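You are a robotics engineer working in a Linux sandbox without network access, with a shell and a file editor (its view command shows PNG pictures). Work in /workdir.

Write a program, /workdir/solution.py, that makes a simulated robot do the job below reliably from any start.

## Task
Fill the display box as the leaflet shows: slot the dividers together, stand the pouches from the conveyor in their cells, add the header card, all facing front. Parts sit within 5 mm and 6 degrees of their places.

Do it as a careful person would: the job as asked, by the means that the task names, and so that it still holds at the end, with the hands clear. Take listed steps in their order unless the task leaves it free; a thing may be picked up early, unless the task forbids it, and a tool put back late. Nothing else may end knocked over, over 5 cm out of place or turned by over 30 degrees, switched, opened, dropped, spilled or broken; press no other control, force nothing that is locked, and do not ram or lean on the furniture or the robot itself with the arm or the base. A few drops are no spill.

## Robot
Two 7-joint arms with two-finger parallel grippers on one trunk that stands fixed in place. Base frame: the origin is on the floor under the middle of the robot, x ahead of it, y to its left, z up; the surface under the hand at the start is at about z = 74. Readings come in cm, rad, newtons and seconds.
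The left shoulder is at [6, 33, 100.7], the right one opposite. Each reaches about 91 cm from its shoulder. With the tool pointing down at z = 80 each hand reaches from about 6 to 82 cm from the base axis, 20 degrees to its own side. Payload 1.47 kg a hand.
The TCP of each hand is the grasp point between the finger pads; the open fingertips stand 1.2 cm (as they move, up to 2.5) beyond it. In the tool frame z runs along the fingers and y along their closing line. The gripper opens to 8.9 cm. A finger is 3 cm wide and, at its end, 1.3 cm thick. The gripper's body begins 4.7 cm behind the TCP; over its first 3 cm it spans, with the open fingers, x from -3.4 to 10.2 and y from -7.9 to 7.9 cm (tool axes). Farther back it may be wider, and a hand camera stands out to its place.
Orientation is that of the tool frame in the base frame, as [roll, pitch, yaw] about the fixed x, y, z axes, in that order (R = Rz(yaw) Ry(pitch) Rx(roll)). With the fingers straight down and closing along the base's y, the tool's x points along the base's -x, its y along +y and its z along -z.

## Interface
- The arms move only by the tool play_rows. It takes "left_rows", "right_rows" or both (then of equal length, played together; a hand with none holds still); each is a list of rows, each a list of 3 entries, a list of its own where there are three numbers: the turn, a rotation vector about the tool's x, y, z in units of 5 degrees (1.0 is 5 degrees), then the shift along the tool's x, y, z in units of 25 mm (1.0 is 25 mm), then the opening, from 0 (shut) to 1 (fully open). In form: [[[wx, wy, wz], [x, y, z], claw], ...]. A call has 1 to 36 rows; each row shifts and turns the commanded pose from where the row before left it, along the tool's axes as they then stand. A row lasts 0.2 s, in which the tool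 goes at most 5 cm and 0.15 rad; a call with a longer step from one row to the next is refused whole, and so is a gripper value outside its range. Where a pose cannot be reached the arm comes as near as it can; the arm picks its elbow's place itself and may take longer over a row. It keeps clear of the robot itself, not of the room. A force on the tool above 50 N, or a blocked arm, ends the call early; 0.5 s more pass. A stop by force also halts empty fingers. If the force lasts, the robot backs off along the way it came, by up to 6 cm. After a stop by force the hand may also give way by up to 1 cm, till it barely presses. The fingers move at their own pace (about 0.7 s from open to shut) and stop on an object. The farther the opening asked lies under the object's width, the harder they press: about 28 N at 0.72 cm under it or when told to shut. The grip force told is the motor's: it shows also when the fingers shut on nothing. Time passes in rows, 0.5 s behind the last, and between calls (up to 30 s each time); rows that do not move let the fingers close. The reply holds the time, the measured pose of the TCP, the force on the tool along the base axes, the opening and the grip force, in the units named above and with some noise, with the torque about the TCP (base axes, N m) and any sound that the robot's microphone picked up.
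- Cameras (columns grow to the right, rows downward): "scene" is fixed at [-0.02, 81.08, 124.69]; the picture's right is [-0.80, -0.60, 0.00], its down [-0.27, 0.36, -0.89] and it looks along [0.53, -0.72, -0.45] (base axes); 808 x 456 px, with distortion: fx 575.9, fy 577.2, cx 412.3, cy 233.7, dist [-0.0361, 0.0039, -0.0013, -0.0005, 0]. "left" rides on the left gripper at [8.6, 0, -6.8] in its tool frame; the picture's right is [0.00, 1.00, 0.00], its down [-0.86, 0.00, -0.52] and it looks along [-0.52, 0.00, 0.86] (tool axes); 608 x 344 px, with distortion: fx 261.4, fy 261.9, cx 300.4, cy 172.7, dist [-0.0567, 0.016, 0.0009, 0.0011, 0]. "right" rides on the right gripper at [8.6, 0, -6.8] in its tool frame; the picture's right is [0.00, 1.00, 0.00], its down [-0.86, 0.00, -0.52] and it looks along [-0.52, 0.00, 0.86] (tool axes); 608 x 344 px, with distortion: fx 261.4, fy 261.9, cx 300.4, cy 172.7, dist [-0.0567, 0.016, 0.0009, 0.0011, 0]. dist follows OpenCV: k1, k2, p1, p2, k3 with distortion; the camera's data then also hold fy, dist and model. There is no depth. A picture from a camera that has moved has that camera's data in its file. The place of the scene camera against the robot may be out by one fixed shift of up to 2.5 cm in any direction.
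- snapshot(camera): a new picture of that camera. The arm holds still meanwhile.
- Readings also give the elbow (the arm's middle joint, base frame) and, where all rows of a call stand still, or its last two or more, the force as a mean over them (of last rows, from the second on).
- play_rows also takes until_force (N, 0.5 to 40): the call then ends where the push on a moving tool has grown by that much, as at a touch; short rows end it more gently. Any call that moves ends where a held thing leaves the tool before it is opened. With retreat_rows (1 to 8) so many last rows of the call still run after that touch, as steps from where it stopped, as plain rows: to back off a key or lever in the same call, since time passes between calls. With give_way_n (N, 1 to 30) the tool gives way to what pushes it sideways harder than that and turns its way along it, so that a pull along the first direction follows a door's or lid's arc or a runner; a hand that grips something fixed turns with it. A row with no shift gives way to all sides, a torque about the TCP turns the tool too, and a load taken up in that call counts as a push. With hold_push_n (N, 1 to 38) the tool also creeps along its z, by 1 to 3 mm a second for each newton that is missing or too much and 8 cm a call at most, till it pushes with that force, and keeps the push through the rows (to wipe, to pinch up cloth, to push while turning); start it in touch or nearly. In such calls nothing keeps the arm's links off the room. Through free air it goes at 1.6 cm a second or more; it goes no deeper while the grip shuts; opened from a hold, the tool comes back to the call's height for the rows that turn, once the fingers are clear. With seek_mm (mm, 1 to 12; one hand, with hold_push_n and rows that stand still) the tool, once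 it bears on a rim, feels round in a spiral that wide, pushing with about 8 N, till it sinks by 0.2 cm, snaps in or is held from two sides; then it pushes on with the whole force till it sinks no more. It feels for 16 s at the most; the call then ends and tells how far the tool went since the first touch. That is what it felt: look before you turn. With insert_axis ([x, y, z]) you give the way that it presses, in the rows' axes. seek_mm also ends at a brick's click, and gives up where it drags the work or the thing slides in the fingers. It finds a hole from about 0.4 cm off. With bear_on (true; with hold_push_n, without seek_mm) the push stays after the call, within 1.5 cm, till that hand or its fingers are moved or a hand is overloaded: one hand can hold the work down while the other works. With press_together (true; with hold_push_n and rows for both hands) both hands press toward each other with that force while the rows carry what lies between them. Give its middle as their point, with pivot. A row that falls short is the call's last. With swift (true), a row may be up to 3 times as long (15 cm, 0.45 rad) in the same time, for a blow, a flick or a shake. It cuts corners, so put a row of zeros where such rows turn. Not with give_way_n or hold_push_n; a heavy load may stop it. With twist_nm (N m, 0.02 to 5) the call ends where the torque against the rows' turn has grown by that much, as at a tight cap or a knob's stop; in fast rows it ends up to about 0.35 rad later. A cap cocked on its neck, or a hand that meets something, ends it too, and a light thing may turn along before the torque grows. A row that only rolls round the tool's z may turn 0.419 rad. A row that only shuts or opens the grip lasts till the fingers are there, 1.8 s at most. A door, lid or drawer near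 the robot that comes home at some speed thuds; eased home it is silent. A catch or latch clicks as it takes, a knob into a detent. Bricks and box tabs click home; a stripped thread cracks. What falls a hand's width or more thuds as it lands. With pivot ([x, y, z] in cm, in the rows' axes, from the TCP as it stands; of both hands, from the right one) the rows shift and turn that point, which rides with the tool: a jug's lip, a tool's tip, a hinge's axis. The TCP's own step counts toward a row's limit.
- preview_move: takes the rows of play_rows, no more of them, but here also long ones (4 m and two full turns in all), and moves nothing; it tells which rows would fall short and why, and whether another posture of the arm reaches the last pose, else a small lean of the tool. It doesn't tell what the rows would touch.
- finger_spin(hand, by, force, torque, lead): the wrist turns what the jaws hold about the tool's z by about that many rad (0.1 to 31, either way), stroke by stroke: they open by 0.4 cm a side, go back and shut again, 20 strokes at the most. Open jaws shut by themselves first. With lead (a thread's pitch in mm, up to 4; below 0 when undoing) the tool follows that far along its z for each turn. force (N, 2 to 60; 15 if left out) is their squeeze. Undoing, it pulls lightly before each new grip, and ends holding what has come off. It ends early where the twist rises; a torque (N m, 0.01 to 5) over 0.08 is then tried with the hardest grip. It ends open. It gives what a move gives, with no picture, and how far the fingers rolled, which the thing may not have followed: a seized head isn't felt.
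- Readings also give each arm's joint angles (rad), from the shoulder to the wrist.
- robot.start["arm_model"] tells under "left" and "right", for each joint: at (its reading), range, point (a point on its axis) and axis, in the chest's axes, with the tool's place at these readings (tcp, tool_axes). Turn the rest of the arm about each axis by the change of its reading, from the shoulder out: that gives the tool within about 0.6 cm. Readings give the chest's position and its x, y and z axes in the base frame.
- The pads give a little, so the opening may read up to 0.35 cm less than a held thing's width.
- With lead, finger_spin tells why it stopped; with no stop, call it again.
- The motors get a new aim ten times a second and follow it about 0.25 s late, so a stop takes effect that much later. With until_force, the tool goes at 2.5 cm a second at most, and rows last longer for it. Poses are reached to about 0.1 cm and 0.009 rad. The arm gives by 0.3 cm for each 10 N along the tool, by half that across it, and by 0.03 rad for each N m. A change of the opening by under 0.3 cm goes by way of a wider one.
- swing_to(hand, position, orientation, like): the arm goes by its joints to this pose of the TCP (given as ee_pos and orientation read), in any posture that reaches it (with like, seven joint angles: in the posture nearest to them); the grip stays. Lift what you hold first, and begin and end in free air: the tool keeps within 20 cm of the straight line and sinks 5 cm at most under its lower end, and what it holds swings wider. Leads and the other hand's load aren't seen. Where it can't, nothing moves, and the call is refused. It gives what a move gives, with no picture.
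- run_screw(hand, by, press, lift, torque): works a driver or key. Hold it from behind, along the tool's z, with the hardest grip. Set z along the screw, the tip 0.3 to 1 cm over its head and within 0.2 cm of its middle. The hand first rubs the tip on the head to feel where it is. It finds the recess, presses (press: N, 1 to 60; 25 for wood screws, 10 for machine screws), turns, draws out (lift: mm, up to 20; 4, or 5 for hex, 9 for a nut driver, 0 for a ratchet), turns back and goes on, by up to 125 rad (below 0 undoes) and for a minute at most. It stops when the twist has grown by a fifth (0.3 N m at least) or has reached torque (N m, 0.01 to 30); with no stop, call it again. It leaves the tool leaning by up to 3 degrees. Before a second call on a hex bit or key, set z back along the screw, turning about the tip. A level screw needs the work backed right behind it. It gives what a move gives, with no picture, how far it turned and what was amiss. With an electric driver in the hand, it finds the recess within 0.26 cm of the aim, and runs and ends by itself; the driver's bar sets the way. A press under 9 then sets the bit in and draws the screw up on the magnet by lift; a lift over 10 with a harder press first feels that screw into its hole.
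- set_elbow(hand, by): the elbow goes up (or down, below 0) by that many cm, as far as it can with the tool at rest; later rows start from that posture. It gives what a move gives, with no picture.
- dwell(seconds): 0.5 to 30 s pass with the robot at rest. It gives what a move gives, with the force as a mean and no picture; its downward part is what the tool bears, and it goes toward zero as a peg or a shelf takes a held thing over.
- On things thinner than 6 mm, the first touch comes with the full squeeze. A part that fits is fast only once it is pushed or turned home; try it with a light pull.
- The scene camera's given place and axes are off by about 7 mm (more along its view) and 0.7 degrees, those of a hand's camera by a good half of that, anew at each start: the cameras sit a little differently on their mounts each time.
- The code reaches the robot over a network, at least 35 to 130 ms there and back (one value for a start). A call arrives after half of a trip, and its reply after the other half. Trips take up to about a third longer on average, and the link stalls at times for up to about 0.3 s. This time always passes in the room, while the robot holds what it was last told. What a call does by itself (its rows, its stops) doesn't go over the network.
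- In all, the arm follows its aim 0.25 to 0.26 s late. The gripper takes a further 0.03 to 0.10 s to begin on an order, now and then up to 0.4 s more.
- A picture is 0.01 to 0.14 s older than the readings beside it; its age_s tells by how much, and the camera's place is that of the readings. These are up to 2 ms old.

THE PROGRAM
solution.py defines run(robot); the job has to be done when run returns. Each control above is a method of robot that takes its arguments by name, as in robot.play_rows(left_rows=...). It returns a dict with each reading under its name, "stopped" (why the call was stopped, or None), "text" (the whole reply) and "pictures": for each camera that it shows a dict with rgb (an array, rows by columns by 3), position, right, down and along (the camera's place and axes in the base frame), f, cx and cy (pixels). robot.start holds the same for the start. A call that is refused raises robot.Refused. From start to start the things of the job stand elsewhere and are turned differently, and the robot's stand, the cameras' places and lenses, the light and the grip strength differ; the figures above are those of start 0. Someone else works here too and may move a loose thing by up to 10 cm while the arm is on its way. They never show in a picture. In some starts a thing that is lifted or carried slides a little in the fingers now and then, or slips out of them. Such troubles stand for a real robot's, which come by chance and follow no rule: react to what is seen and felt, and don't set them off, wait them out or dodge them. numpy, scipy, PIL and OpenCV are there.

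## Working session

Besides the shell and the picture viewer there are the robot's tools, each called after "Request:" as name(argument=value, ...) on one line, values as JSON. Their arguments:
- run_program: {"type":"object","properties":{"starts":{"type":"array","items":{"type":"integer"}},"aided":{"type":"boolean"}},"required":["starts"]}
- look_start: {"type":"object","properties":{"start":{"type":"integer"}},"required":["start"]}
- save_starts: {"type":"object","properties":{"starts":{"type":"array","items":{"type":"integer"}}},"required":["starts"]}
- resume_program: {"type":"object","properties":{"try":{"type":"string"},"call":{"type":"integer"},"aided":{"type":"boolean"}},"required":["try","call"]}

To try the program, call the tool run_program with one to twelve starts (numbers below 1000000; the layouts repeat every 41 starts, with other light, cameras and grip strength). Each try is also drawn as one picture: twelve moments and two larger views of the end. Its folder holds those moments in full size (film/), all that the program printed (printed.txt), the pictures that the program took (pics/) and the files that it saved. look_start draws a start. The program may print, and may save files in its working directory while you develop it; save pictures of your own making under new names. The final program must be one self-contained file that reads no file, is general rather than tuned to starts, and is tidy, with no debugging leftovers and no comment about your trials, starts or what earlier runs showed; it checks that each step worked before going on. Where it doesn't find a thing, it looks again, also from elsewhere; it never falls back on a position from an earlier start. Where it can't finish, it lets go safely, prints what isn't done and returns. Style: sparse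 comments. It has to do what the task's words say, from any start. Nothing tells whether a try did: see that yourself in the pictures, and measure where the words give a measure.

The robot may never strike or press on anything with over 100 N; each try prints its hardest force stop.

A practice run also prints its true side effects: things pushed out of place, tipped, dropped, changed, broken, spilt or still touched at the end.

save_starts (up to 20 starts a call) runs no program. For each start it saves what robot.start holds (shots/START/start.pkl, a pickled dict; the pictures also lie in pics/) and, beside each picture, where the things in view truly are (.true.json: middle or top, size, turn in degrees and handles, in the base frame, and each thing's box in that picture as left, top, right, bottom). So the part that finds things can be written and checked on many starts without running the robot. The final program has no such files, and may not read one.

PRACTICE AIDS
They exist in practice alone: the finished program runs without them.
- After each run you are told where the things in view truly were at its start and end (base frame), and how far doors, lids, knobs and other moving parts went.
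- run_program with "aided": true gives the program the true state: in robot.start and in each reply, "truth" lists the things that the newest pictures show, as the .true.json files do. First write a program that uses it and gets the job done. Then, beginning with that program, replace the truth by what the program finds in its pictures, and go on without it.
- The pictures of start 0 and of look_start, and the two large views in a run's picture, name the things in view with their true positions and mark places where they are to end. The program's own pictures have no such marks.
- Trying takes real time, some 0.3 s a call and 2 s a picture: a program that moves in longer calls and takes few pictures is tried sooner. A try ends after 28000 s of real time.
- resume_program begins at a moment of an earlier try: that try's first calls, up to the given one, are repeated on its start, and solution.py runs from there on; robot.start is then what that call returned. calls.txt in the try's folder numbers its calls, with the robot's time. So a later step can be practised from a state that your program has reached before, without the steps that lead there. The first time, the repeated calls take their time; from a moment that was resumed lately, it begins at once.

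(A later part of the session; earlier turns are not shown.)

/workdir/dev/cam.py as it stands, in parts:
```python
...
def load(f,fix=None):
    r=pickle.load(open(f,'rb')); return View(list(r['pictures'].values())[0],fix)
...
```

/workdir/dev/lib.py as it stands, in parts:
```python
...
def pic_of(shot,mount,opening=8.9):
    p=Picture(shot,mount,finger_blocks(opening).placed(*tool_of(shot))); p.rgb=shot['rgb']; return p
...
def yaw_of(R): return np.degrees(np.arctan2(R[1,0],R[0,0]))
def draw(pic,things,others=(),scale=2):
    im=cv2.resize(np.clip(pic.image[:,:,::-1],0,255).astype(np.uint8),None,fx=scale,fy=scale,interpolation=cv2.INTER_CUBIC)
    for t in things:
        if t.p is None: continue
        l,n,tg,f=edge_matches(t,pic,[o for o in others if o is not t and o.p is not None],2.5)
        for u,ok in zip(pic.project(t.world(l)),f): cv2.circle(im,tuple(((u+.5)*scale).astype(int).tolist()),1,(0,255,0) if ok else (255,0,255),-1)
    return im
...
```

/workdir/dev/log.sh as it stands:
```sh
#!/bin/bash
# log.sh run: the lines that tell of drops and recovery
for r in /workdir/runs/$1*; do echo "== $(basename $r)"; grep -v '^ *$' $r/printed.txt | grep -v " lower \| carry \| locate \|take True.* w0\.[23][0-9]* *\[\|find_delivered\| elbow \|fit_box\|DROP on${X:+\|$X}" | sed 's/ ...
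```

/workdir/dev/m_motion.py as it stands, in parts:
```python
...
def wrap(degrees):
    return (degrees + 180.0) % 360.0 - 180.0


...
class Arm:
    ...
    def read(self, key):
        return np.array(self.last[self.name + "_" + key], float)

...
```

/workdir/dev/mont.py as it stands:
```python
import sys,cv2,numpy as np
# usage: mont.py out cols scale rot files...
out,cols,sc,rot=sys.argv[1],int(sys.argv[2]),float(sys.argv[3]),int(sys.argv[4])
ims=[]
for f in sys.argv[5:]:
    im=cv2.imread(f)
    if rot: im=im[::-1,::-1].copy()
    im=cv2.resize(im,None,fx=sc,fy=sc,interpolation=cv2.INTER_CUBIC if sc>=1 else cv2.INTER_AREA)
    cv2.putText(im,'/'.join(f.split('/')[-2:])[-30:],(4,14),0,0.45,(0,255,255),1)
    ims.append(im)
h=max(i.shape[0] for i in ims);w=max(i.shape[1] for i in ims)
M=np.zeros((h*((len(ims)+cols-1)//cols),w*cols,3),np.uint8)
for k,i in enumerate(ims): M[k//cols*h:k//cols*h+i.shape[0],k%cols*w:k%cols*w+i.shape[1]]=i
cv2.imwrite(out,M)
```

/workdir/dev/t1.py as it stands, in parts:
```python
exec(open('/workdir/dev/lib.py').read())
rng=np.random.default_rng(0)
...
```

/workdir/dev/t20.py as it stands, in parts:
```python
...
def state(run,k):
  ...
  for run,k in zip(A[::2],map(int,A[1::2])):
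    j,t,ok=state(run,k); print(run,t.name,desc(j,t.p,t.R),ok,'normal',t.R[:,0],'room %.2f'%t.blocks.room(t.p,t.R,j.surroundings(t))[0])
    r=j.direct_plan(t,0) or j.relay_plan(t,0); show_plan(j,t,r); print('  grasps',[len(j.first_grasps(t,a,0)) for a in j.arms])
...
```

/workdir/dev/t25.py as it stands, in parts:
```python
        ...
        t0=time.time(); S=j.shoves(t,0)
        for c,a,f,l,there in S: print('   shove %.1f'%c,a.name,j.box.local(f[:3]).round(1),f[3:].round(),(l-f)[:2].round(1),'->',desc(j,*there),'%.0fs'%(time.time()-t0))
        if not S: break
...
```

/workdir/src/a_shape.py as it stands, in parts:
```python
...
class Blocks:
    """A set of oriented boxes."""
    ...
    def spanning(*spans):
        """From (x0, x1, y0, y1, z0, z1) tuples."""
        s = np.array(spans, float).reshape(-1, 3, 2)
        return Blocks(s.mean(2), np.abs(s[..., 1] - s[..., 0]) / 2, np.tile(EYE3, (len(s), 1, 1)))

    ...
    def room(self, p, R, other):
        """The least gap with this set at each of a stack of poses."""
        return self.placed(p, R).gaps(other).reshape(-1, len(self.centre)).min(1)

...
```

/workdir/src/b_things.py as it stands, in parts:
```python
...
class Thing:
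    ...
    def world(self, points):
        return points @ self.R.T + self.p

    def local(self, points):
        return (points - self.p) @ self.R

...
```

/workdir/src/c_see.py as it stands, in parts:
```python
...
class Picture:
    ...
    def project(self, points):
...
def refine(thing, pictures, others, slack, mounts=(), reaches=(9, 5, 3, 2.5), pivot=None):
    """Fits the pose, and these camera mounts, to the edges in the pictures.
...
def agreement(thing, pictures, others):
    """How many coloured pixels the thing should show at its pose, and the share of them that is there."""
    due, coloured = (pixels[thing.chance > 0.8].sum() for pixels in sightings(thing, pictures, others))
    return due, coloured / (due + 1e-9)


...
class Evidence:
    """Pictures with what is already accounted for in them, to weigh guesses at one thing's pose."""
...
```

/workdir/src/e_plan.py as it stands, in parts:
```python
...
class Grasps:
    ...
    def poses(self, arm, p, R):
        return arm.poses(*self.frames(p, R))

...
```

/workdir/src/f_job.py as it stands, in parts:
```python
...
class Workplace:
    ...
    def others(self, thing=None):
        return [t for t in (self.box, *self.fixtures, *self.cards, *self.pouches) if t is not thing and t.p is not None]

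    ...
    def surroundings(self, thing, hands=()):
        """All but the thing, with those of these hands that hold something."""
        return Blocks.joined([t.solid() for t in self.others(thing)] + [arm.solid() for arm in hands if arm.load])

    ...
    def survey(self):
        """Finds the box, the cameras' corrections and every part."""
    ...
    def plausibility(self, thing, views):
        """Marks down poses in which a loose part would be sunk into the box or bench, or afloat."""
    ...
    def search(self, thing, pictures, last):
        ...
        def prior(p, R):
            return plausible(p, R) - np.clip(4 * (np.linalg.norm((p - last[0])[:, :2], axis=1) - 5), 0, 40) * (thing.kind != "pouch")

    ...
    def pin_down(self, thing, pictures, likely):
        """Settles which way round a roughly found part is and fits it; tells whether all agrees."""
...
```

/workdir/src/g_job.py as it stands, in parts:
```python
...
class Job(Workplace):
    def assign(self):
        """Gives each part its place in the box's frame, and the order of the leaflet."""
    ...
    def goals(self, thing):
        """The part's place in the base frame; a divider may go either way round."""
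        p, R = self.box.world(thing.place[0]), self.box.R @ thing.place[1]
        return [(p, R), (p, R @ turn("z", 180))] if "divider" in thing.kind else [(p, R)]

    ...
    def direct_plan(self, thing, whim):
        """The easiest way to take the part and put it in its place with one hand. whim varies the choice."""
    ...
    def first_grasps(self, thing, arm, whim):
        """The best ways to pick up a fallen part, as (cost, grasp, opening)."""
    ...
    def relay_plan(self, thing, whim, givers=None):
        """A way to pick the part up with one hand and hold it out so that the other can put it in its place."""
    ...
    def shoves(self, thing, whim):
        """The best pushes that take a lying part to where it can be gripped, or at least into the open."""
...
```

Request:
run_program(starts=[3002,3007,3008,3010], aided=true)

```text
start 3002: the program ran to its end; ended at 784 s after 387 calls; force stops 0; side effects: none; picture: runs/044_start3002/film.png
truly, at the start (base frame, cm): long divider strip middle [36.5, 30.5, 77.5], turned -90.0 degrees; short divider strip middle [39.0, -27.0, 77.6], turned -90.0 degrees; long divider strip middle [42.0, 30.5, 77.5], turned -90.0 degrees; short divider strip middle [45.0, -27.0, 77.6], turned -90.0 degrees; header card middle [47.9, 30.5, 83.8], turned -90.0 degrees; mini pouch middle [60.6, 41.8, 85.5], turned -97.0 degrees; mini pouch middle [60.5, 30.5, 85.5], turned -96.0 degrees; mini pouch middle [59.3, 20.7, 85.5], turned -165.0 degrees; mini pouch middle [60.1, 9.3, 85.5], turned -105.0 degrees; mini pouch middle [60.1, -2.4, 85.5], turned -84.0 degrees; mini pouch middle [58.5, -13.0, 85.5], turned 161.0 degrees; mini pouch middle [60.0, -21.5, 85.5], turned -90.0 degrees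; mini pouch middle [58.8, -30.1, 85.5], turned 6.0 degrees; mini pouch middle [60.7, -47.9, 85.5], turned -179.0 degrees; display box middle [42.4, 0.0, 77.7], turned -90.0 degrees; display leaflet middle [82.6, -5.8, 96.3], turned -92.0 degrees
truly, at the end (base frame, cm): long divider strip middle [44.5, 0.2, 77.1], turned -90.0 degrees; short divider strip middle [42.2, 4.1, 77.2], turned 0.0 degrees; long divider strip middle [39.8, 0.2, 77.1], turned -90.0 degrees; short divider strip middle [42.1, -3.8, 77.1], turned -180.0 degrees; header card middle [49.4, 0.1, 83.4], turned -90.0 degrees; mini pouch middle [46.9, 0.0, 79.9], turned -90.0 degrees; mini pouch middle [46.7, 7.9, 79.9], turned -90.0 degrees; mini pouch middle [46.9, -7.8, 79.9], turned -90.0 degrees; mini pouch middle [42.1, -7.8, 79.9], turned -90.0 degrees; mini pouch middle [42.2, 8.1, 79.9], turned -90.0 degrees; mini pouch middle [42.1, 0.1, 79.9], turned -90.0 degrees; mini pouch middle [37.5, 7.9, 79.9], turned -90.0 degrees; mini pouch middle [37.4, 0.1, 79.9], turned -90.0 degrees; mini pouch middle [37.5, -7.9, 79.9], turned -90.0 degrees

start 3007: the program ran to its end; ended at 931 s after 434 calls; force stops 0; side effects: none; picture: runs/044_start3007/film.png
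truly, at the start (base frame, cm): long divider strip middle [46.5, 35.5, 77.5], turned -90.0 degrees; short divider strip middle [49.0, -22.0, 77.6], turned -90.0 degrees; long divider strip middle [52.0, 35.5, 77.5], turned -90.0 degrees; short divider strip middle [55.0, -22.0, 77.6], turned -90.0 degrees; header card middle [57.9, 35.5, 83.8], turned -90.0 degrees; mini pouch middle [70.7, 43.8, 85.5], turned -99.0 degrees; mini pouch middle [69.7, 33.0, 85.5], turned -96.0 degrees; mini pouch middle [69.6, 23.1, 85.5], turned -87.0 degrees; mini pouch middle [69.8, 14.1, 85.5], turned -87.0 degrees; mini pouch middle [69.9, 5.3, 85.5], turned -90.0 degrees; mini pouch middle [70.1, -6.5, 85.5], turned -105.0 degrees; mini pouch middle [70.0, -16.5, 85.5], turned -90.0 degrees; mini pouch middle [71.1, -25.7, 85.5], turned 110.0 degrees; mini pouch middle [69.4, -40.6, 85.5], turned -90.0 degrees; display box middle [52.4, 5.0, 77.7], turned -90.0 degrees
truly, at the end (base frame, cm): long divider strip middle [54.5, 5.2, 77.1], turned -90.0 degrees; short divider strip middle [52.1, 9.1, 77.1], turned -180.0 degrees; long divider strip middle [49.8, 5.2, 77.1], turned -90.0 degrees; short divider strip middle [52.1, 1.1, 77.1], turned -180.0 degrees; header card middle [59.7, 5.3, 83.4], turned -90.0 degrees; mini pouch middle [56.9, 5.2, 79.9], turned -90.0 degrees; mini pouch middle [56.8, 12.9, 79.9], turned -90.0 degrees; mini pouch middle [57.0, -2.8, 79.9], turned -90.0 degrees; mini pouch middle [52.2, -2.8, 79.9], turned -90.0 degrees; mini pouch middle [52.2, 13.1, 79.9], turned -90.0 degrees; mini pouch middle [52.1, 5.1, 79.9], turned -90.0 degrees; mini pouch middle [47.5, 13.1, 79.9], turned -90.0 degrees; mini pouch middle [47.5, 5.1, 79.9], turned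 -90.0 degrees; mini pouch middle [47.6, -2.8, 79.9], turned -90.0 degrees; nut pouch middle [28.7, -97.5, 92.8], turned -87.0 degrees

start 3008: the program ran to its end; ended at 903 s after 417 calls; force stops 0; side effects: none; picture: runs/044_start3008/film.png
truly, at the start (base frame, cm): long divider strip middle [46.5, 40.5, 77.5], turned -90.0 degrees; short divider strip middle [49.0, -17.0, 77.6], turned -90.0 degrees; long divider strip middle [52.0, 40.5, 77.5], turned -90.0 degrees; short divider strip middle [55.0, -17.0, 77.6], turned -90.0 degrees; header card middle [57.9, 40.5, 83.8], turned -90.0 degrees; mini pouch middle [69.9, 50.6, 85.5], turned -93.0 degrees; mini pouch middle [70.5, 37.5, 85.5], turned -96.0 degrees; mini pouch middle [70.0, 28.5, 85.5], turned -84.0 degrees; mini pouch middle [70.2, 17.5, 85.5], turned -90.0 degrees; mini pouch middle [68.2, 8.3, 85.5], turned -4.0 degrees; mini pouch middle [70.0, -1.7, 85.5], turned -100.0 degrees; mini pouch middle [70.0, -11.5, 85.5], turned -90.0 degrees; mini pouch middle [70.8, -20.8, 85.5], turned 123.0 degrees; mini pouch middle [69.9, -34.2, 85.5], turned -19.0 degrees; display box middle [52.4, 10.0, 77.7], turned -90.0 degrees
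truly, at the end (base frame, cm): long divider strip middle [54.5, 10.2, 77.1], turned -90.0 degrees; short divider strip middle [52.1, 14.1, 77.2], turned 0.0 degrees; long divider strip middle [49.8, 10.2, 77.1], turned -90.0 degrees; short divider strip middle [52.2, 6.2, 77.1], turned -180.0 degrees; header card middle [59.6, 10.2, 83.4], turned -90.0 degrees; mini pouch middle [57.0, 10.0, 79.9], turned -90.0 degrees; mini pouch middle [57.0, 17.9, 79.9], turned -90.0 degrees; mini pouch middle [56.9, 2.3, 79.9], turned -90.0 degrees; mini pouch middle [52.3, 2.1, 79.9], turned -90.0 degrees; mini pouch middle [52.2, 18.1, 79.9], turned -90.0 degrees; mini pouch middle [52.1, 10.0, 79.9], turned -90.0 degrees; mini pouch middle [47.5, 18.0, 79.9], turned -90.0 degrees; mini pouch middle [47.4, 10.1, 79.9], turned -90.0 degrees; mini pouch middle [47.5, 2.2, 79.9], turned -90.0 degrees; nut pouch middle [28.8, -92.5, 92.8], turned -87.0 degrees

start 3010: the program ran to its end; ended at 851 s after 401 calls; force stops 0; side effects: none; picture: runs/044_start3010/film.png
truly, at the start (base frame, cm): long divider strip middle [41.5, 25.5, 77.5], turned -90.0 degrees; short divider strip middle [44.0, -32.0, 77.6], turned -90.0 degrees; long divider strip middle [47.0, 25.5, 77.5], turned -90.0 degrees; short divider strip middle [50.0, -32.0, 77.6], turned -90.0 degrees; header card middle [52.9, 25.5, 83.8], turned -90.0 degrees; mini pouch middle [65.0, 36.3, 85.5], turned 99.0 degrees; mini pouch middle [64.3, 25.5, 85.5], turned -94.0 degrees; mini pouch middle [66.6, 13.4, 85.5], turned 179.0 degrees; mini pouch middle [64.6, 4.7, 85.5], turned -95.0 degrees; mini pouch middle [65.0, -6.5, 85.5], turned -87.0 degrees; mini pouch middle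 [66.5, -15.3, 85.5], turned -64.0 degrees; mini pouch middle [65.8, -26.0, 85.5], turned -93.0 degrees; mini pouch middle [64.8, -35.1, 85.5], turned 102.0 degrees; mini pouch middle [66.0, -56.1, 85.5], turned 145.0 degrees; display box middle [47.4, -5.0, 77.7], turned -90.0 degrees
truly, at the end (base frame, cm): long divider strip middle [49.4, -4.9, 77.1], turned -90.0 degrees; short divider strip middle [47.1, -1.0, 77.1], turned 180.0 degrees; long divider strip middle [44.7, -4.9, 77.1], turned -90.0 degrees; short divider strip middle [47.0, -8.9, 77.1], turned -180.0 degrees; header card middle [54.6, -5.0, 83.4], turned -90.0 degrees; mini pouch middle [51.9, -5.1, 79.9], turned -90.0 degrees; mini pouch middle [51.9, 2.8, 79.9], turned -90.0 degrees; mini pouch middle [51.9, -13.0, 79.9], turned -90.0 degrees; mini pouch middle [47.2, -13.0, 79.9], turned -90.0 degrees; mini pouch middle [47.3, 2.8, 79.9], turned -90.0 degrees; mini pouch middle [47.3, -5.1, 79.9], turned -90.0 degrees; mini pouch middle [42.5, 2.9, 79.9], turned -90.0 degrees; mini pouch middle [42.6, -5.0, 79.9], turned -90.0 degrees; mini pouch middle [42.5, -12.9, 79.9], turned -90.0 degrees
```

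```bash
cd /workdir && N=12 W=150 dev/log.sh 044 | grep "==\|SLIP\|END"; sed -n 18,40p dev/lib.py | cut -c1-260; cat runs/042_start3007/pics/162_right.json | tr -d ' \n' | cut -c1-600; echo; ls runs/042_start3007/pics/*.png | xargs -n1 basename | sed 's/.png//; s/ight//; s/eft//' | tr '\n' ' '; grep -c snapshot runs/042_start3007/calls.txt; head -c 1500 dev/t16.py
```

```text
== 044_start3002
p97 END cpu 156
== 044_start3007
p97 has_lost SLIP header card after 5.7 s, moved [3.91 -27.56 7.39]
p114 END cpu 212
== 044_start3008
p29 has_lost SLIP long divider after 6.1 s, moved [-2.28 -30.61 6.49]
p32 has_lost SLIP short divider after 1.5 s, moved [-0.02 0.03 4.04]
p108 END cpu 163
== 044_start3010
p31 has_lost SLIP short divider after 2.9 s, moved [-0.43 1.22 4.25]
p100 END cpu 152
def yaw_of(R): return np.degrees(np.arctan2(R[1,0],R[0,0]))
def draw(pic,things,others=(),scale=2):
    im=cv2.resize(np.clip(pic.image[:,:,::-1],0,255).astype(np.uint8),None,fx=scale,fy=scale,interpolation=cv2.INTER_CUBIC)
    for t in things:
        if t.p is None: continue
        l,n,tg,f=edge_matches(t,pic,[o for o in others if o is not t and o.p is not None],2.5)
        for u,ok in zip(pic.project(t.world(l)),f): cv2.circle(im,tuple(((u+.5)*scale).astype(int).tolist()),1,(0,255,0) if ok else (255,0,255),-1)
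    return im
def world_of(d):
    W=[make_box()]+[make_divider(k) for k in ("long divider","short divider") for _ in range(2)]+[make_header()]+[make_pouch(f) for f in FLAVOURS for _ in range(3)]
    for t,(n,p,R) in zip(W,d['things']): t.p,t.R=p,R
    F=make_fixtures()
    for f in F: f.p,f.R=W[0].p,W[0].R
    return W,F
def run_pic(run,k,mount=None):
    run=glob.glob(f'/workdir/runs/{run}*')[0]; d=pickle.load(open(f'{run}/p{k:03d}.pkl','rb'))
    shot=dict(d['shot'],rgb=cv2.imread(f'{run}/p{k:03d}.png')[:,:,::-1].copy())
    p=Picture(shot,d['mount'] if mount is None else mount[d['hand']],Blocks.joined([finger_blocks(d['width']).placed(*d['frame']),Blocks(**d['other'])])); p.d=d
    return p
{"position":[62.77,-14.24,92.93],"right":[-0.7066,-0.7076,0.0002],"down":[-0.4709,0.4706,0.7462],"along":[-0.5281,0.5272,-0.6658],"f":261.4,"cx":300.4,"cy":172.7,"fy":261.9,"dist":[-0.0567,0.016,0.0009,0.0011,0],"model":"radial","age_s":0.033}

000_l 000_r 000_scene 004_r 007_r 009_r 012_r 014_r 018_r 020_r 022_r 026_l 029_l 031_l 034_l 036_l 039_l 041_l 043_l 046_l 049_l 052_l 058_l 077_l 080_l 082_l 088_l 109_l 112_l 117_r 123_r 140_r 143_r 145_r 155_r 157_r 160_r 162_r 165_r 171_r 174_r 176_r 178_r 181_r 183_r 186_r 188_r 190_r 192_r 46
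import sys; sys.argv=['x','021_start29']
exec(open('/workdir/dev/replan.py').read())
def case(run,ks,idx):
    j,W=job_at(run,ks[0]); t=W[idx]; P=[run_pic(run,k) for k in ks]
    tr=[u for u in P[0].d['truth'] if t.kind.split()[0] in u['name'] and not any(o.p is not None and o is not t and np.linalg.norm(o.p-u['centre'])<.8 for o in W)]
    return j,W,t,P,tr
def desc(j,p,R): return f"{j.box.local(p).round(2)} y{wrap(np.degrees(np.arctan2(R[1,1],R[0,1]))-180):.0f} t{np.degrees(np.arccos(R[2,2])):.0f}"
def wire(P,t,p,R,scale=2):
    im=cv2.resize(np.clip(P.image[:,:,::-1],0,255).astype(np.uint8),None,fx=scale,fy=scale,interpolation=cv2.INTER_CUBIC)
    for u in P.project(p+t.rim[:,:3]@R.T): cv2.circle(im,tuple(((u+.5)*scale).astype(int).tolist()),1,(0,255,0),-1)
    return im
if __name__=='__main__':
  ims=[]
  for run,ks in (('021_start27',(28,29)),('021_start28',(43,44)),('021_start29',(35,36)),('021_start31',(34,35))):
    d=run_pic(run,ks[0]).d; idx=[i for i,x in enumerate(d['things']) if x[1] is None][0]
    j,W,t,P,tr=case(run,ks,idx); t0=time.time()
    r=j.search(t,P,(None,EYE3)); print(run,[(j.box.local(np.array(u['centre'])).round(1),u['yaw'],u['tilt']) for u in tr],'%.1fs'%(time.time()-t0))
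    for s,p,R in r[:4]: print('   %.0f'%s,desc(j,p,R))
    E=Evidence(t,P,j.others(t)); w=E.creased[0][2].max(0).astype(np.float32)
    ims.append(np.hstack([wire(P[0],t,*r[0][1:],1),cv2.cvtColor(np.clip(100+60*w,0,255).astype(np.uint8),cv2.COLOR_GRAY2BGR)]))
  cv2.imwrite('dev/v.
```

Request:
save_starts(starts=[3002,3007,3008,3010,3001,3003])

```text
shots/3002: start.pkl, pics/000_scene.true.json, pics/000_right.true.json, pics/000_left.true.json
shots/3007: start.pkl, pics/000_scene.true.json, pics/000_right.true.json, pics/000_left.true.json
shots/3008: start.pkl, pics/000_scene.true.json, pics/000_right.true.json, pics/000_left.true.json
shots/3010: start.pkl, pics/000_scene.true.json, pics/000_right.true.json, pics/000_left.true.json
shots/3001: start.pkl, pics/000_scene.true.json, pics/000_right.true.json, pics/000_left.true.json
shots/3003: start.pkl, pics/000_scene.true.json, pics/000_right.true.json, pics/000_left.true.json
```

```bash
cd /workdir && cat > dev/clean.py <<'E'
# rebuilds the believed state of a clean try from its pictures
exec(open('/workdir/dev/lib.py').read())
def desc(j,p,R): return f"{j.box.local(p).round(2)} y{wrap(np.degrees(np.arctan2(R[1,1],R[0,1]))-180):.0f} t{np.degrees(np.arccos(np.clip(R[2,2],-1,1))):.0f} n{R[:,0].round(2)}"
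class Try:
    def __init__(s,name):
        s.name=name; s.dir=f'/workdir/runs/{name}'; n=int(name.split('start')[1]); s.files=[f for f in sorted(glob.glob(s.dir+'/pics/*t.png'),key=lambda f:int(f.split('/')[-1].split('_')[0])) if '/000_' not in f]
        s.no=[int(f.split('/')[-1].split('_')[0]) for f in s.files]; s.calls=[int(l.split()[0]) for l in open(s.dir+'/calls.txt') if 'snapshot' in l]
        class R_: start=pickle.load(open(f'/workdir/shots/{n}/start.pkl','rb'))
        s.j=j=Job(R_); f=f'{s.dir}/state.pkl'; s.W=W=[j.box]+j.cards+j.pouches
        if not os.path.exists(f):
            it=iter(s.no); j.snap=lambda a,t=None: s.pic(next(it)); j.travel=lambda a,g: True; j.survey(); del j.snap,j.travel
            pickle.dump(([(t.p,t.R) for t in W],[a.mount for a in j.arms]),open(f,'wb'))
        P,M=pickle.load(open(f,'rb'))
        for t,q in zip(W,P): t.p,t.R=q
        for a,m in zip(j.arms,M): a.mount[:]=m; a.aim=a.rest.copy()
        for x in j.fixtures: x.p,x.R=j.box.p,j.box.R
        j.unsurveyed=Blocks.spanning(); s.order=j.assign(); j.grips=1; j.arm=j.arms[0]
    def upto(s,k):
        for t in s.order[:k]: t.p,t.R=s.j.goals(t)[0]; t.done=True
        return s.order[k]
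    def pic(s,no,opening=8.9):
        f=s.files[s.no.index(no)]; shot={k:np.array(v) if isinstance(v,list) else v for k,v in json.load(open(f[:-4]+'.json')).items()}; shot['rgb']=cv2.imread(f)[:,:,::-1].copy()
        return pic_of(shot,s.j.arms['right' in f.split('/')[-1]].mount,opening)
def show_plan(j,t,r): print('  plan',r and (r.put.__name__,float(round(r.cost,1)), r.arm.name, r.grasp.width, r.grasp.poses(r.arm, t.p, t.R)[3:].round(), r.grasp.p))
def plan_on(j,t,steps=4):
    r=j.direct_plan(t,0) or j.relay_plan(t,0); show_plan(j,t,r); print('  grasps',[len(j.first_grasps(t,a,0)) for a in j.arms])
    for step in range(steps):
        if r: break
        t0=time.time(); S=j.shoves(t,0)
        for c,a,f,l,there in S: print('   shove %.1f'%c,a.name,j.box.local(f[:3]).round(1),f[3:].round(),(l-f)[:2].round(1),'->',desc(j,*there),'%.0fs'%(time.time()-t0))
        if not S: break
        t.p,t.R=S[0][-1]; r=j.direct_plan(t,0) or j.relay_plan(t,0); show_plan(j,t,r)
def wire(P,t,scale=1):
    im=cv2.resize(np.clip(P.image[:,:,::-1],0,255).astype(np.uint8),None,fx=scale,fy=scale,interpolation=cv2.INTER_CUBIC)
    for u in P.project(t.world(t.rim[:,:3] if t.rim is not None else t.hull)): cv2.circle(im,tuple(((u+.5)*scale).astype(int).tolist()),1,(0,255,0),-1)
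    return im
E
cat > dev/t30.py <<'E'
exec(open('/workdir/dev/clean.py').read())
T=Try(sys.argv[1]); j=T.j; t=T.upto(int(sys.argv[2])); ks=list(map(int,sys.argv[3].split(','))); P=[T.pic(k) for k in ks]; print(t.name,desc(j,t.p,t.R),'calls',[T.calls[T.no.index(k)] for k in ks])
last=(j.box.world(np.array(eval(sys.argv[4]),float)),t.R)
r=j.search(t,P,last)
for s,p,R in r[:3]: print('  %.0f'%s,desc(j,p,R))
_,t.p,t.R=r[0]; ok=j.pin_down(t,P,last[1]); print(ok,desc(j,t.p,t.R),'room %.2f'%t.blocks.room(t.p,t.R,j.surroundings(t))[0], agreement(t,P,j.others(t))); pickle.dump((t.p,t.R),open(f'{T.dir}/fallen.pkl','wb'))
cv2.imwrite(f'/tmp/w{sys.argv[1][-4:]}.png',np.hstack([wire(p,t) for p in P[:2]])); plan_on(j,t)
E
for s in 3002 3008 3010; do ls runs/042_start$s/pics/*.png | xargs -n1 basename | sed 's/.png//; s/ight//; s/eft//' | tail -n +28| tr '\n' ' '; echo; done
python3 dev/t30.py 042_start3007 3 160,162,155,157 "[0,-14,8]"
```

```text
073_l 079_l 097_l 101_l 104_l 110_l 129_l 131_l 134_l 144_l 147_l 150_l 152_l 161_r 164_r 172_r 174_r 177_r 188_l 190_l 198_l 200_l 203_l 205_l 213_l 216_l 223_l 225_l 232_l 234_l 242_l 244_l 246_l 248_l 251_l 253_l 256_l 258_l 260_l 262_l 
072_l 078_l 096_l 100_l 103_l 116_l 118_l 121_l 123_l 126_l 131_l 149_l 151_l 153_l 159_l 173_l 175_l 178_l 180_l 183_l 185_l 188_l 190_l 192_l 194_l 199_r 201_r 204_l 206_l 209_r 212_r 215_r 219_l 
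110_l 112_l 117_r 124_r 142_r 145_r 148_r 154_r 170_r 172_r 176_l 182_l 193_l 196_l 198_l 200_l 202_l 210_l 212_l 214_l 220_l 228_l 231_l 233_l 235_l 237_l 244_l 252_l 255_l 257_l 259_l 261_l 266_l 277_l 279_l 281_l 284_l 287_r 292_r 302_r 304_r 306_r 308_r 311_r 319_r 321_r 323_r 326_r 329_r 331_r 333_r 338_r 348_r 350_r 352_r 354_r 356_r 359_r 361_r 363_r 366_r 368_r 370_r 373_r 
short divider [  2.98 -26.93   3.55] y-90 t0 n[1. 0. 0.] calls [133, 135, 129, 131]
  65 [ -0.54 -13.34   3.93] y0 t171 n[ 0.   -0.99  0.15]
  16 [  0.12 -10.62   5.17] y-176 t58 n[-0.   -0.52 -0.85]
  8 [ 7.38 -5.38  3.38] y-91 t6 n[ 0.99 -0.02  0.1 ]
True [ -0.45 -13.35   3.94] y180 t8 n[-0.01 -0.99  0.14] room -0.03 (np.float64(16335.522902893867), np.float64(0.9846020449906132))
  plan ('offer', 15.3, 'right', 0.3, array([360.,   0.,   8.]), array([-0.  , -4.63,  4.7 ]))
  grasps [5, 5]
```

```bash
cd /workdir && sed -n 133,146p runs/042_start3007/calls.txt | tr '\n' ';'; python3 dev/t30.py 042_start3007 3 181,183,176,178 "[0,-14,8]"; python3 dev/t30.py 042_start3007 3 171,174 "[0,-14,8]" | head -6; python3 dev/mont.py /tmp/m.png 2 1 0 runs/042_start3007/pics/{160,165,171,183}_right.png
```

```text
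133 296.5 s snapshot;134 299.1 s play_rows;135 299.2 s snapshot;136 336.0 s play_rows;137 336.1 s snapshot;138 338.9 s play_rows;139 340.4 s play_rows;140 341.4 s play_rows;141 342.8 s play_rows;142 351.2 s play_rows;143 351.3 s snapshot;144 354.2 s play_rows;145 354.3 s snapshot;146 362.2 s play_rows;short divider [  2.98 -26.93   3.55] y-90 t0 n[1. 0. 0.] calls [151, 153, 147, 149]
  133 [ -0.45 -13.41   3.97] y180 t11 n[-0.01 -0.98  0.2 ]
  98 [ -0.97 -11.68   0.43] y-0 t82 n[-0.01  0.15  0.99]
  84 [  1.99 -11.48   0.23] y179 t84 n[-0.02 -0.1  -0.99]
True [ -0.44 -13.41   3.94] y-180 t14 n[ 0.   -0.97  0.24] room -0.05 (np.float64(16824.369004141023), np.float64(0.980472056948499))
  plan ('offer', 14.5, 'right', 0.3, array([360.,   0.,  14.]), array([-0.  , -4.63,  4.7 ]))
  grasps [2, 2]
short divider [  2.98 -26.93   3.55] y-90 t0 n[1. 0. 0.] calls [143, 145]
  14 [  4.99 -12.43  10.26] y72 t43 n[-0.9   0.   -0.44]
  14 [ -1.71 -11.17   0.12] y-179 t99 n[-0.    0.15  0.99]
  8 [  1.35 -10.95   0.01] y-178 t93 n[-0.01  0.06  1.  ]
False [  5.22 -12.71   9.74] y-107 t42 n[ 0.9  -0.01  0.44] room -0.33 (np.float64(1874.8179155690573), np.float64(0.8236312780037259))
  plan ('insert', 1.3, 'right', 0.3, array([270., -34., -26.]), array([0.  , 0.  , 2.05]))
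```

View /tmp/m.png

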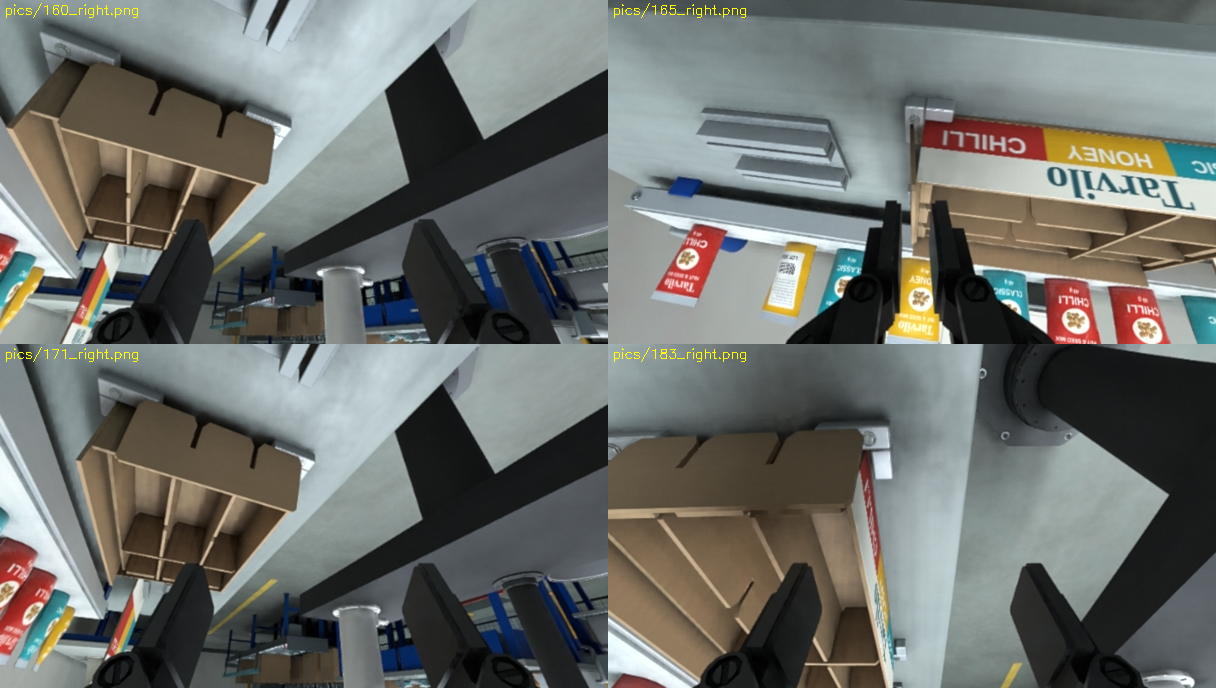

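```bash
cd /workdir && python3 dev/mont.py /tmp/m.png 4 0.52 0 runs/042_start3008/pics/{103,116,121,123,126,131,149,151,153,159,173,175,178,180,183,185}_left.png; sed -n 78,140p runs/042_start3008/calls.txt | awk '{printf "%s:%s%s ",$1,$2,substr($4,1,1)}'
```

```text
78:189.2s 79:190.9s 80:197.8p 81:197.9s 82:202.4p 83:202.5s 84:205.5p 85:206.7p 86:208.2p 87:213.1p 88:214.2p 89:215.4p 90:217.0p 91:222.2p 92:223.4p 93:226.8p 94:226.9s 95:231.4p 96:231.5s 97:245.6p 98:245.8s 99:251.8p 100:251.9s 101:285.2p 102:285.3s 103:288.0p 104:289.2p 105:290.5p 106:294.0p 107:294.2s 108:295.2p 109:296.4p 110:297.6p 111:298.9p 112:300.1p 113:302.5p 114:305.6p 115:307.2p 116:308.6p 117:310.1p 118:310.9p 119:312.3p 120:314.8p 121:316.0p 122:324.7p 123:324.9s 124:328.0p 125:328.1s 126:330.9p 127:331.0s 128:334.3p 129:335.5p 130:337.4p 131:343.6p 132:343.7s 133:344.7p 134:345.6p 135:346.4p 136:347.7p 137:348.7p 138:350.2p 139:351.8p 140:356.4p 
```

View /tmp/m.png

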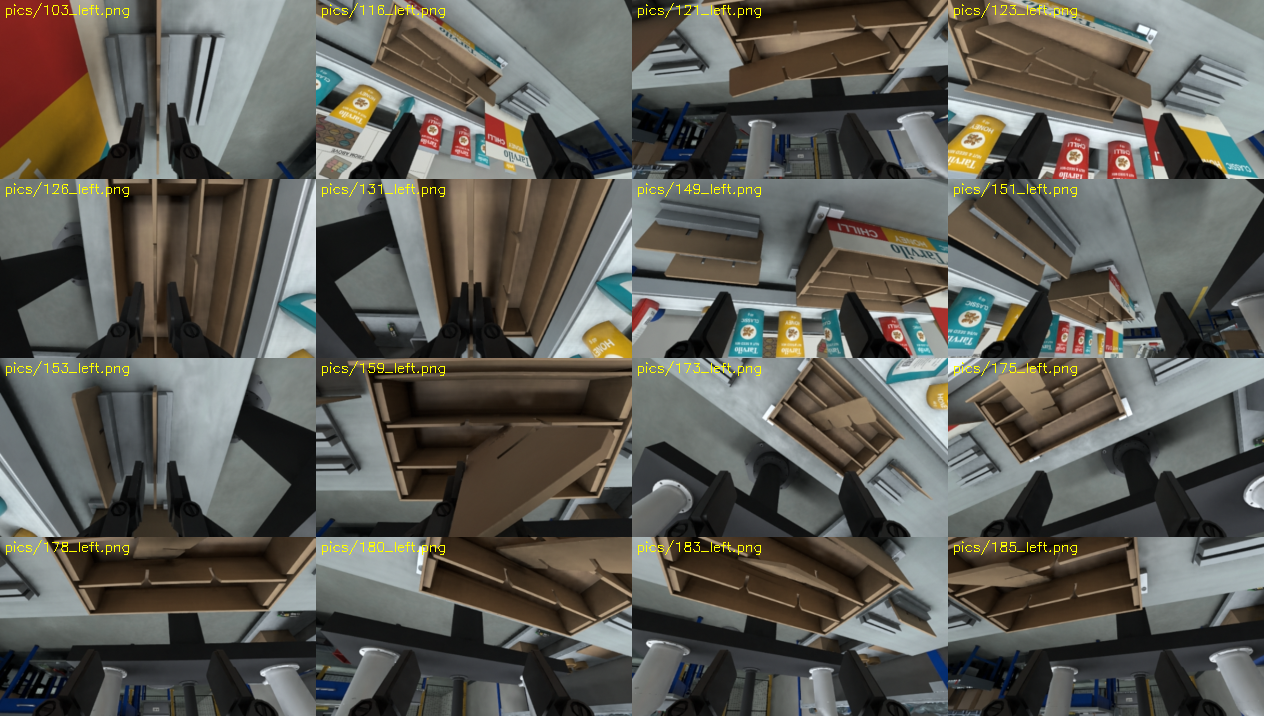

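```bash
cd /workdir && python3 dev/t30.py 042_start3008 2 173,175 "[0,3.95,3.1]"; python3 - <<'E'
import cv2,numpy as np
a=cv2.imread('/tmp/w3008.png'); b=np.hstack([cv2.imread(f'/workdir/runs/042_start3008/pics/{k}_left.png') for k in (159,188)]); cv2.imwrite('/tmp/m.png',np.vstack([a,b]))
E
```

```text
short divider [ -3.02 -26.99   3.55] y-90 t0 n[ 1. -0. -0.] calls [145, 147]
  57 [-6.08 -0.02  3.06] y-90 t173 n[-0.99 -0.    0.12]
  49 [-5.29 -0.05  6.91] y-98 t136 n[-0.99 -0.    0.14]
  47 [-5.86  2.67  4.96] y-88 t16 n[ 0.99  0.01 -0.12]
True [-6.06  0.26  3.16] y90 t7 n[-0.99 -0.    0.13] room 0.02 (np.float64(0.0), np.float64(0.0))
  plan None
  grasps [0, 0]
```

View /tmp/m.png

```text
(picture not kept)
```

```bash
cd /workdir && cat > dev/t31.py <<'E'
exec(open('/workdir/dev/clean.py').read())
T=Try('042_start3008'); j=T.j; t=T.upto(2); P=[T.pic(k) for k in (173,175)]; print('box',j.box.p,yaw_of(j.box.R))
E=Evidence(t,P,j.others(t),j.plausibility(t,2)); n=3000; rng=j.rng
R=Rot.random(n,rng).as_matrix(); p=np.array([54.4,11.5,80.1])+rng.normal(size=(n,3))*.2
for s,p,R in E.search([(p,R)],lambda p:np.linalg.norm(p-[54.4,11.5,80.1],axis=1)<2,[1,1,1,14,14,14],rng,[24,4]): print('%.0f'%s,desc(j,p,R),E.prior(p[None],R[None]))
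_,t.p,t.R=E.search([(p[None],R[None])],lambda p:np.ones(len(p),bool),[1,1,1,14,14,14],rng,[1])[0]
w=[cv2.cvtColor(np.clip(100+60*c[2].max(0).astype(np.float32),0,255).astype(np.uint8),cv2.COLOR_GRAY2BGR) for c in E.creased]
cv2.imwrite('/tmp/m.png',np.vstack([np.hstack([draw(p,[j.box],j.others(),1) for p in P]),np.hstack(w)]))
for k in (123,126,131,149,151,173,175,188):
    b=j.box.p,j.box.R; s=refine(j.box,[T.pic(k)],j.others(j.box)[3:],[.5,.5,.002,.002,.002,2]); print(k,'%.2f'%s,j.box.p-b[0],'%.2f'%yaw_of(j.box.R)); j.box.p,j.box.R=b
E
python3 dev/t31.py
```

```text
box [52.07 10.   74.  ] -0.0783306278405279
82 [2.43 1.44 5.97] y154 t77 n[-0.79 -0.01  0.61] [-0.]
-0 [2.67 0.1  7.39] y91 t9 n[-0.99 -0.02 -0.15] [-0.]
-1 [3.22 2.24 6.76] y93 t12 n[-0.98 -0.06 -0.18] [-0.]
123 0.88 [ 0.19  0.07 -0.  ] -0.37
126 0.89 [0.09 0.   0.  ] -0.46
131 0.82 [0.09 0.06 0.  ] -0.39
149 0.77 [0.2  0.01 0.  ] 0.89
151 0.56 [ 0.08  0.04 -0.  ] 0.01
173 0.98 [0.15 0.1  0.  ] -0.03
175 0.96 [ 0.15  0.09 -0.  ] -0.06
188 0.85 [ 0.19  0.2  -0.  ] 0.34
```

View /tmp/m.png

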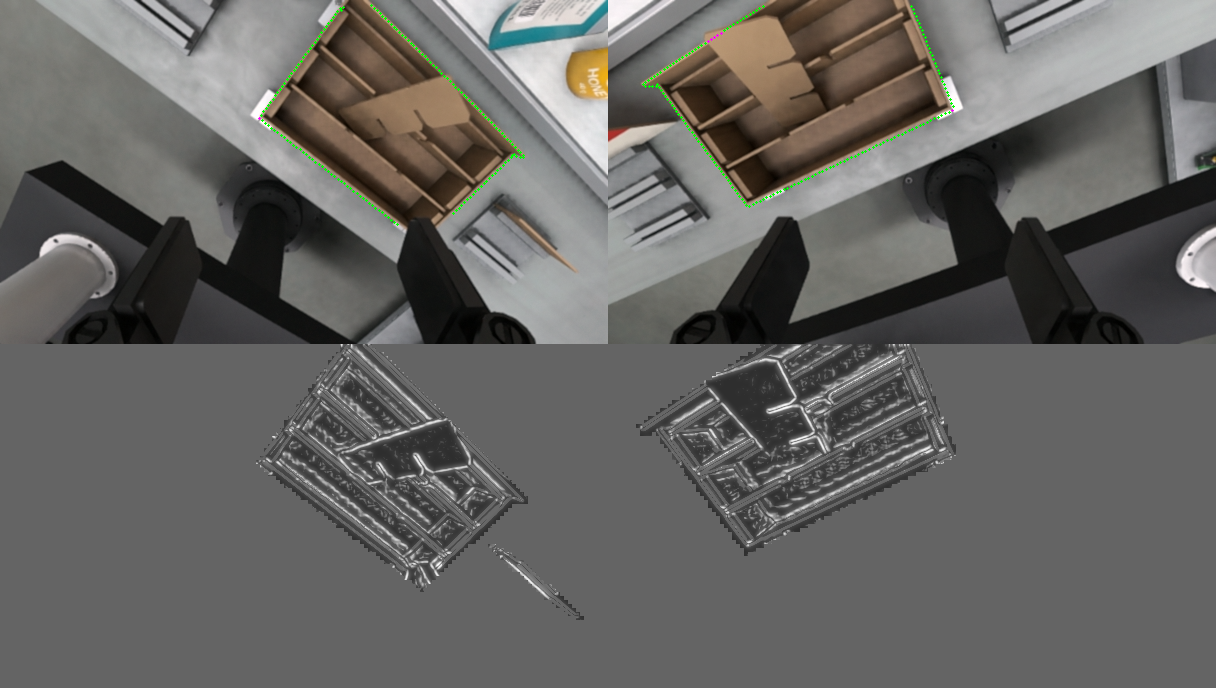

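```bash
cd /workdir && python3 dev/mont.py /tmp/m.png 4 0.52 0 runs/042_start3010/pics/{304,311,319,321,323,326,329,331,333,338,348,350}_right.png; python3 - <<'E'
L=[l.split() for l in open('/workdir/runs/042_start3010/calls.txt')]
s=[i for i,l in enumerate(L) if l[3]=='snapshot']
print(' '.join(f"{l[0]}:{l[1]}{l[3][0]}" for l in L[s[-22]:s[-10]]))
E
```

```text
269:557.1s 270:562.6p 271:562.7s 272:565.6p 273:566.9p 274:568.1p 275:570.2p 276:571.2p 277:572.5p 278:574.5p 279:574.6s 280:579.0p 281:579.1s 282:589.7p 283:589.8s 284:594.6p 285:594.7s 286:599.7s 287:605.1p 288:605.2s 289:609.5p 290:609.7s 291:612.7p 292:612.9s 293:615.7p 294:616.9p 295:618.4p 296:625.4p 297:625.5s 298:626.5p 299:628.0p 300:630.2p 301:632.4p 302:635.3p 303:636.5p 304:637.9p 305:640.0p 306:640.2s 307:644.4p 308:644.5s 309:648.0p
```

View /tmp/m.png

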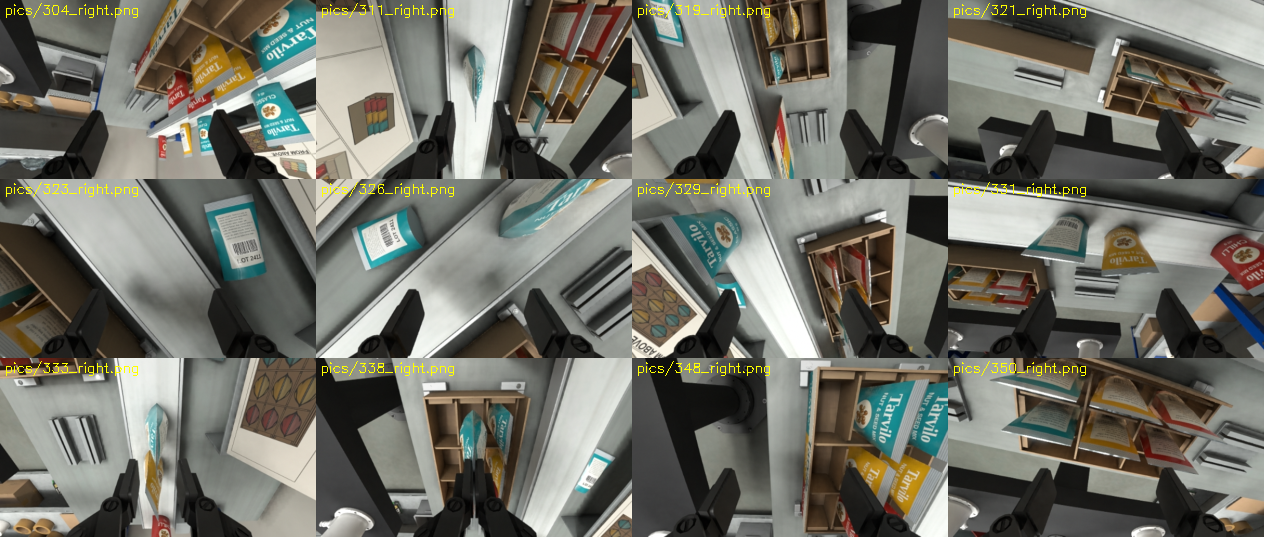

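```bash
cd /workdir && python3 dev/mont.py /tmp/m.png 4 0.52 0 $(for k in 144 150 161 172 177 188 198 203 213 223 232 242; do ls runs/042_start3002/pics/${k}_*.png; done); python3 - <<'E'
L=[l.split() for l in open('/workdir/runs/042_start3002/calls.txt')]
s=[i for i,l in enumerate(L) if l[3]=='snapshot']
print(' '.join(f"{l[0]}:{float(l[1]):.0f}{l[3][0]}" for l in L[s[-31]:s[-9]]))
E
```

```text
120:240s 121:244p 122:244s 123:261p 124:261s 125:266p 126:266s 127:301p 128:304p 129:306p 130:308p 131:310p 132:312p 133:315p 134:315s 135:320p 136:320s 137:330p 138:332p 139:335p 140:338p 141:340p 142:343p 143:343s 144:346p 145:346s 146:363p 147:363s 148:366p 149:367p 150:369p 151:370p 152:372p 153:381p 154:384p 155:385s 156:390p 157:390s 158:393p 159:393s 160:394p 161:399p 162:400p 163:401p 164:407p 165:408p 166:408s 167:411p 168:411s 169:430p 170:430s 171:434p 172:434s 173:467p 174:469p 175:472p 176:475p 177:478p 178:482p 179:482s 180:484s 181:488p 182:488s 183:499p 184:500p 185:502p 186:504p 187:506p 188:506s 189:512p 190:512s 191:524p 192:526p 193:528p 194:531p 195:533p 196:533s 197:541p 198:541s 199:552p 200:554p 201:557p 202:559p 203:561p 204:564p 205:564s 206:566p
```

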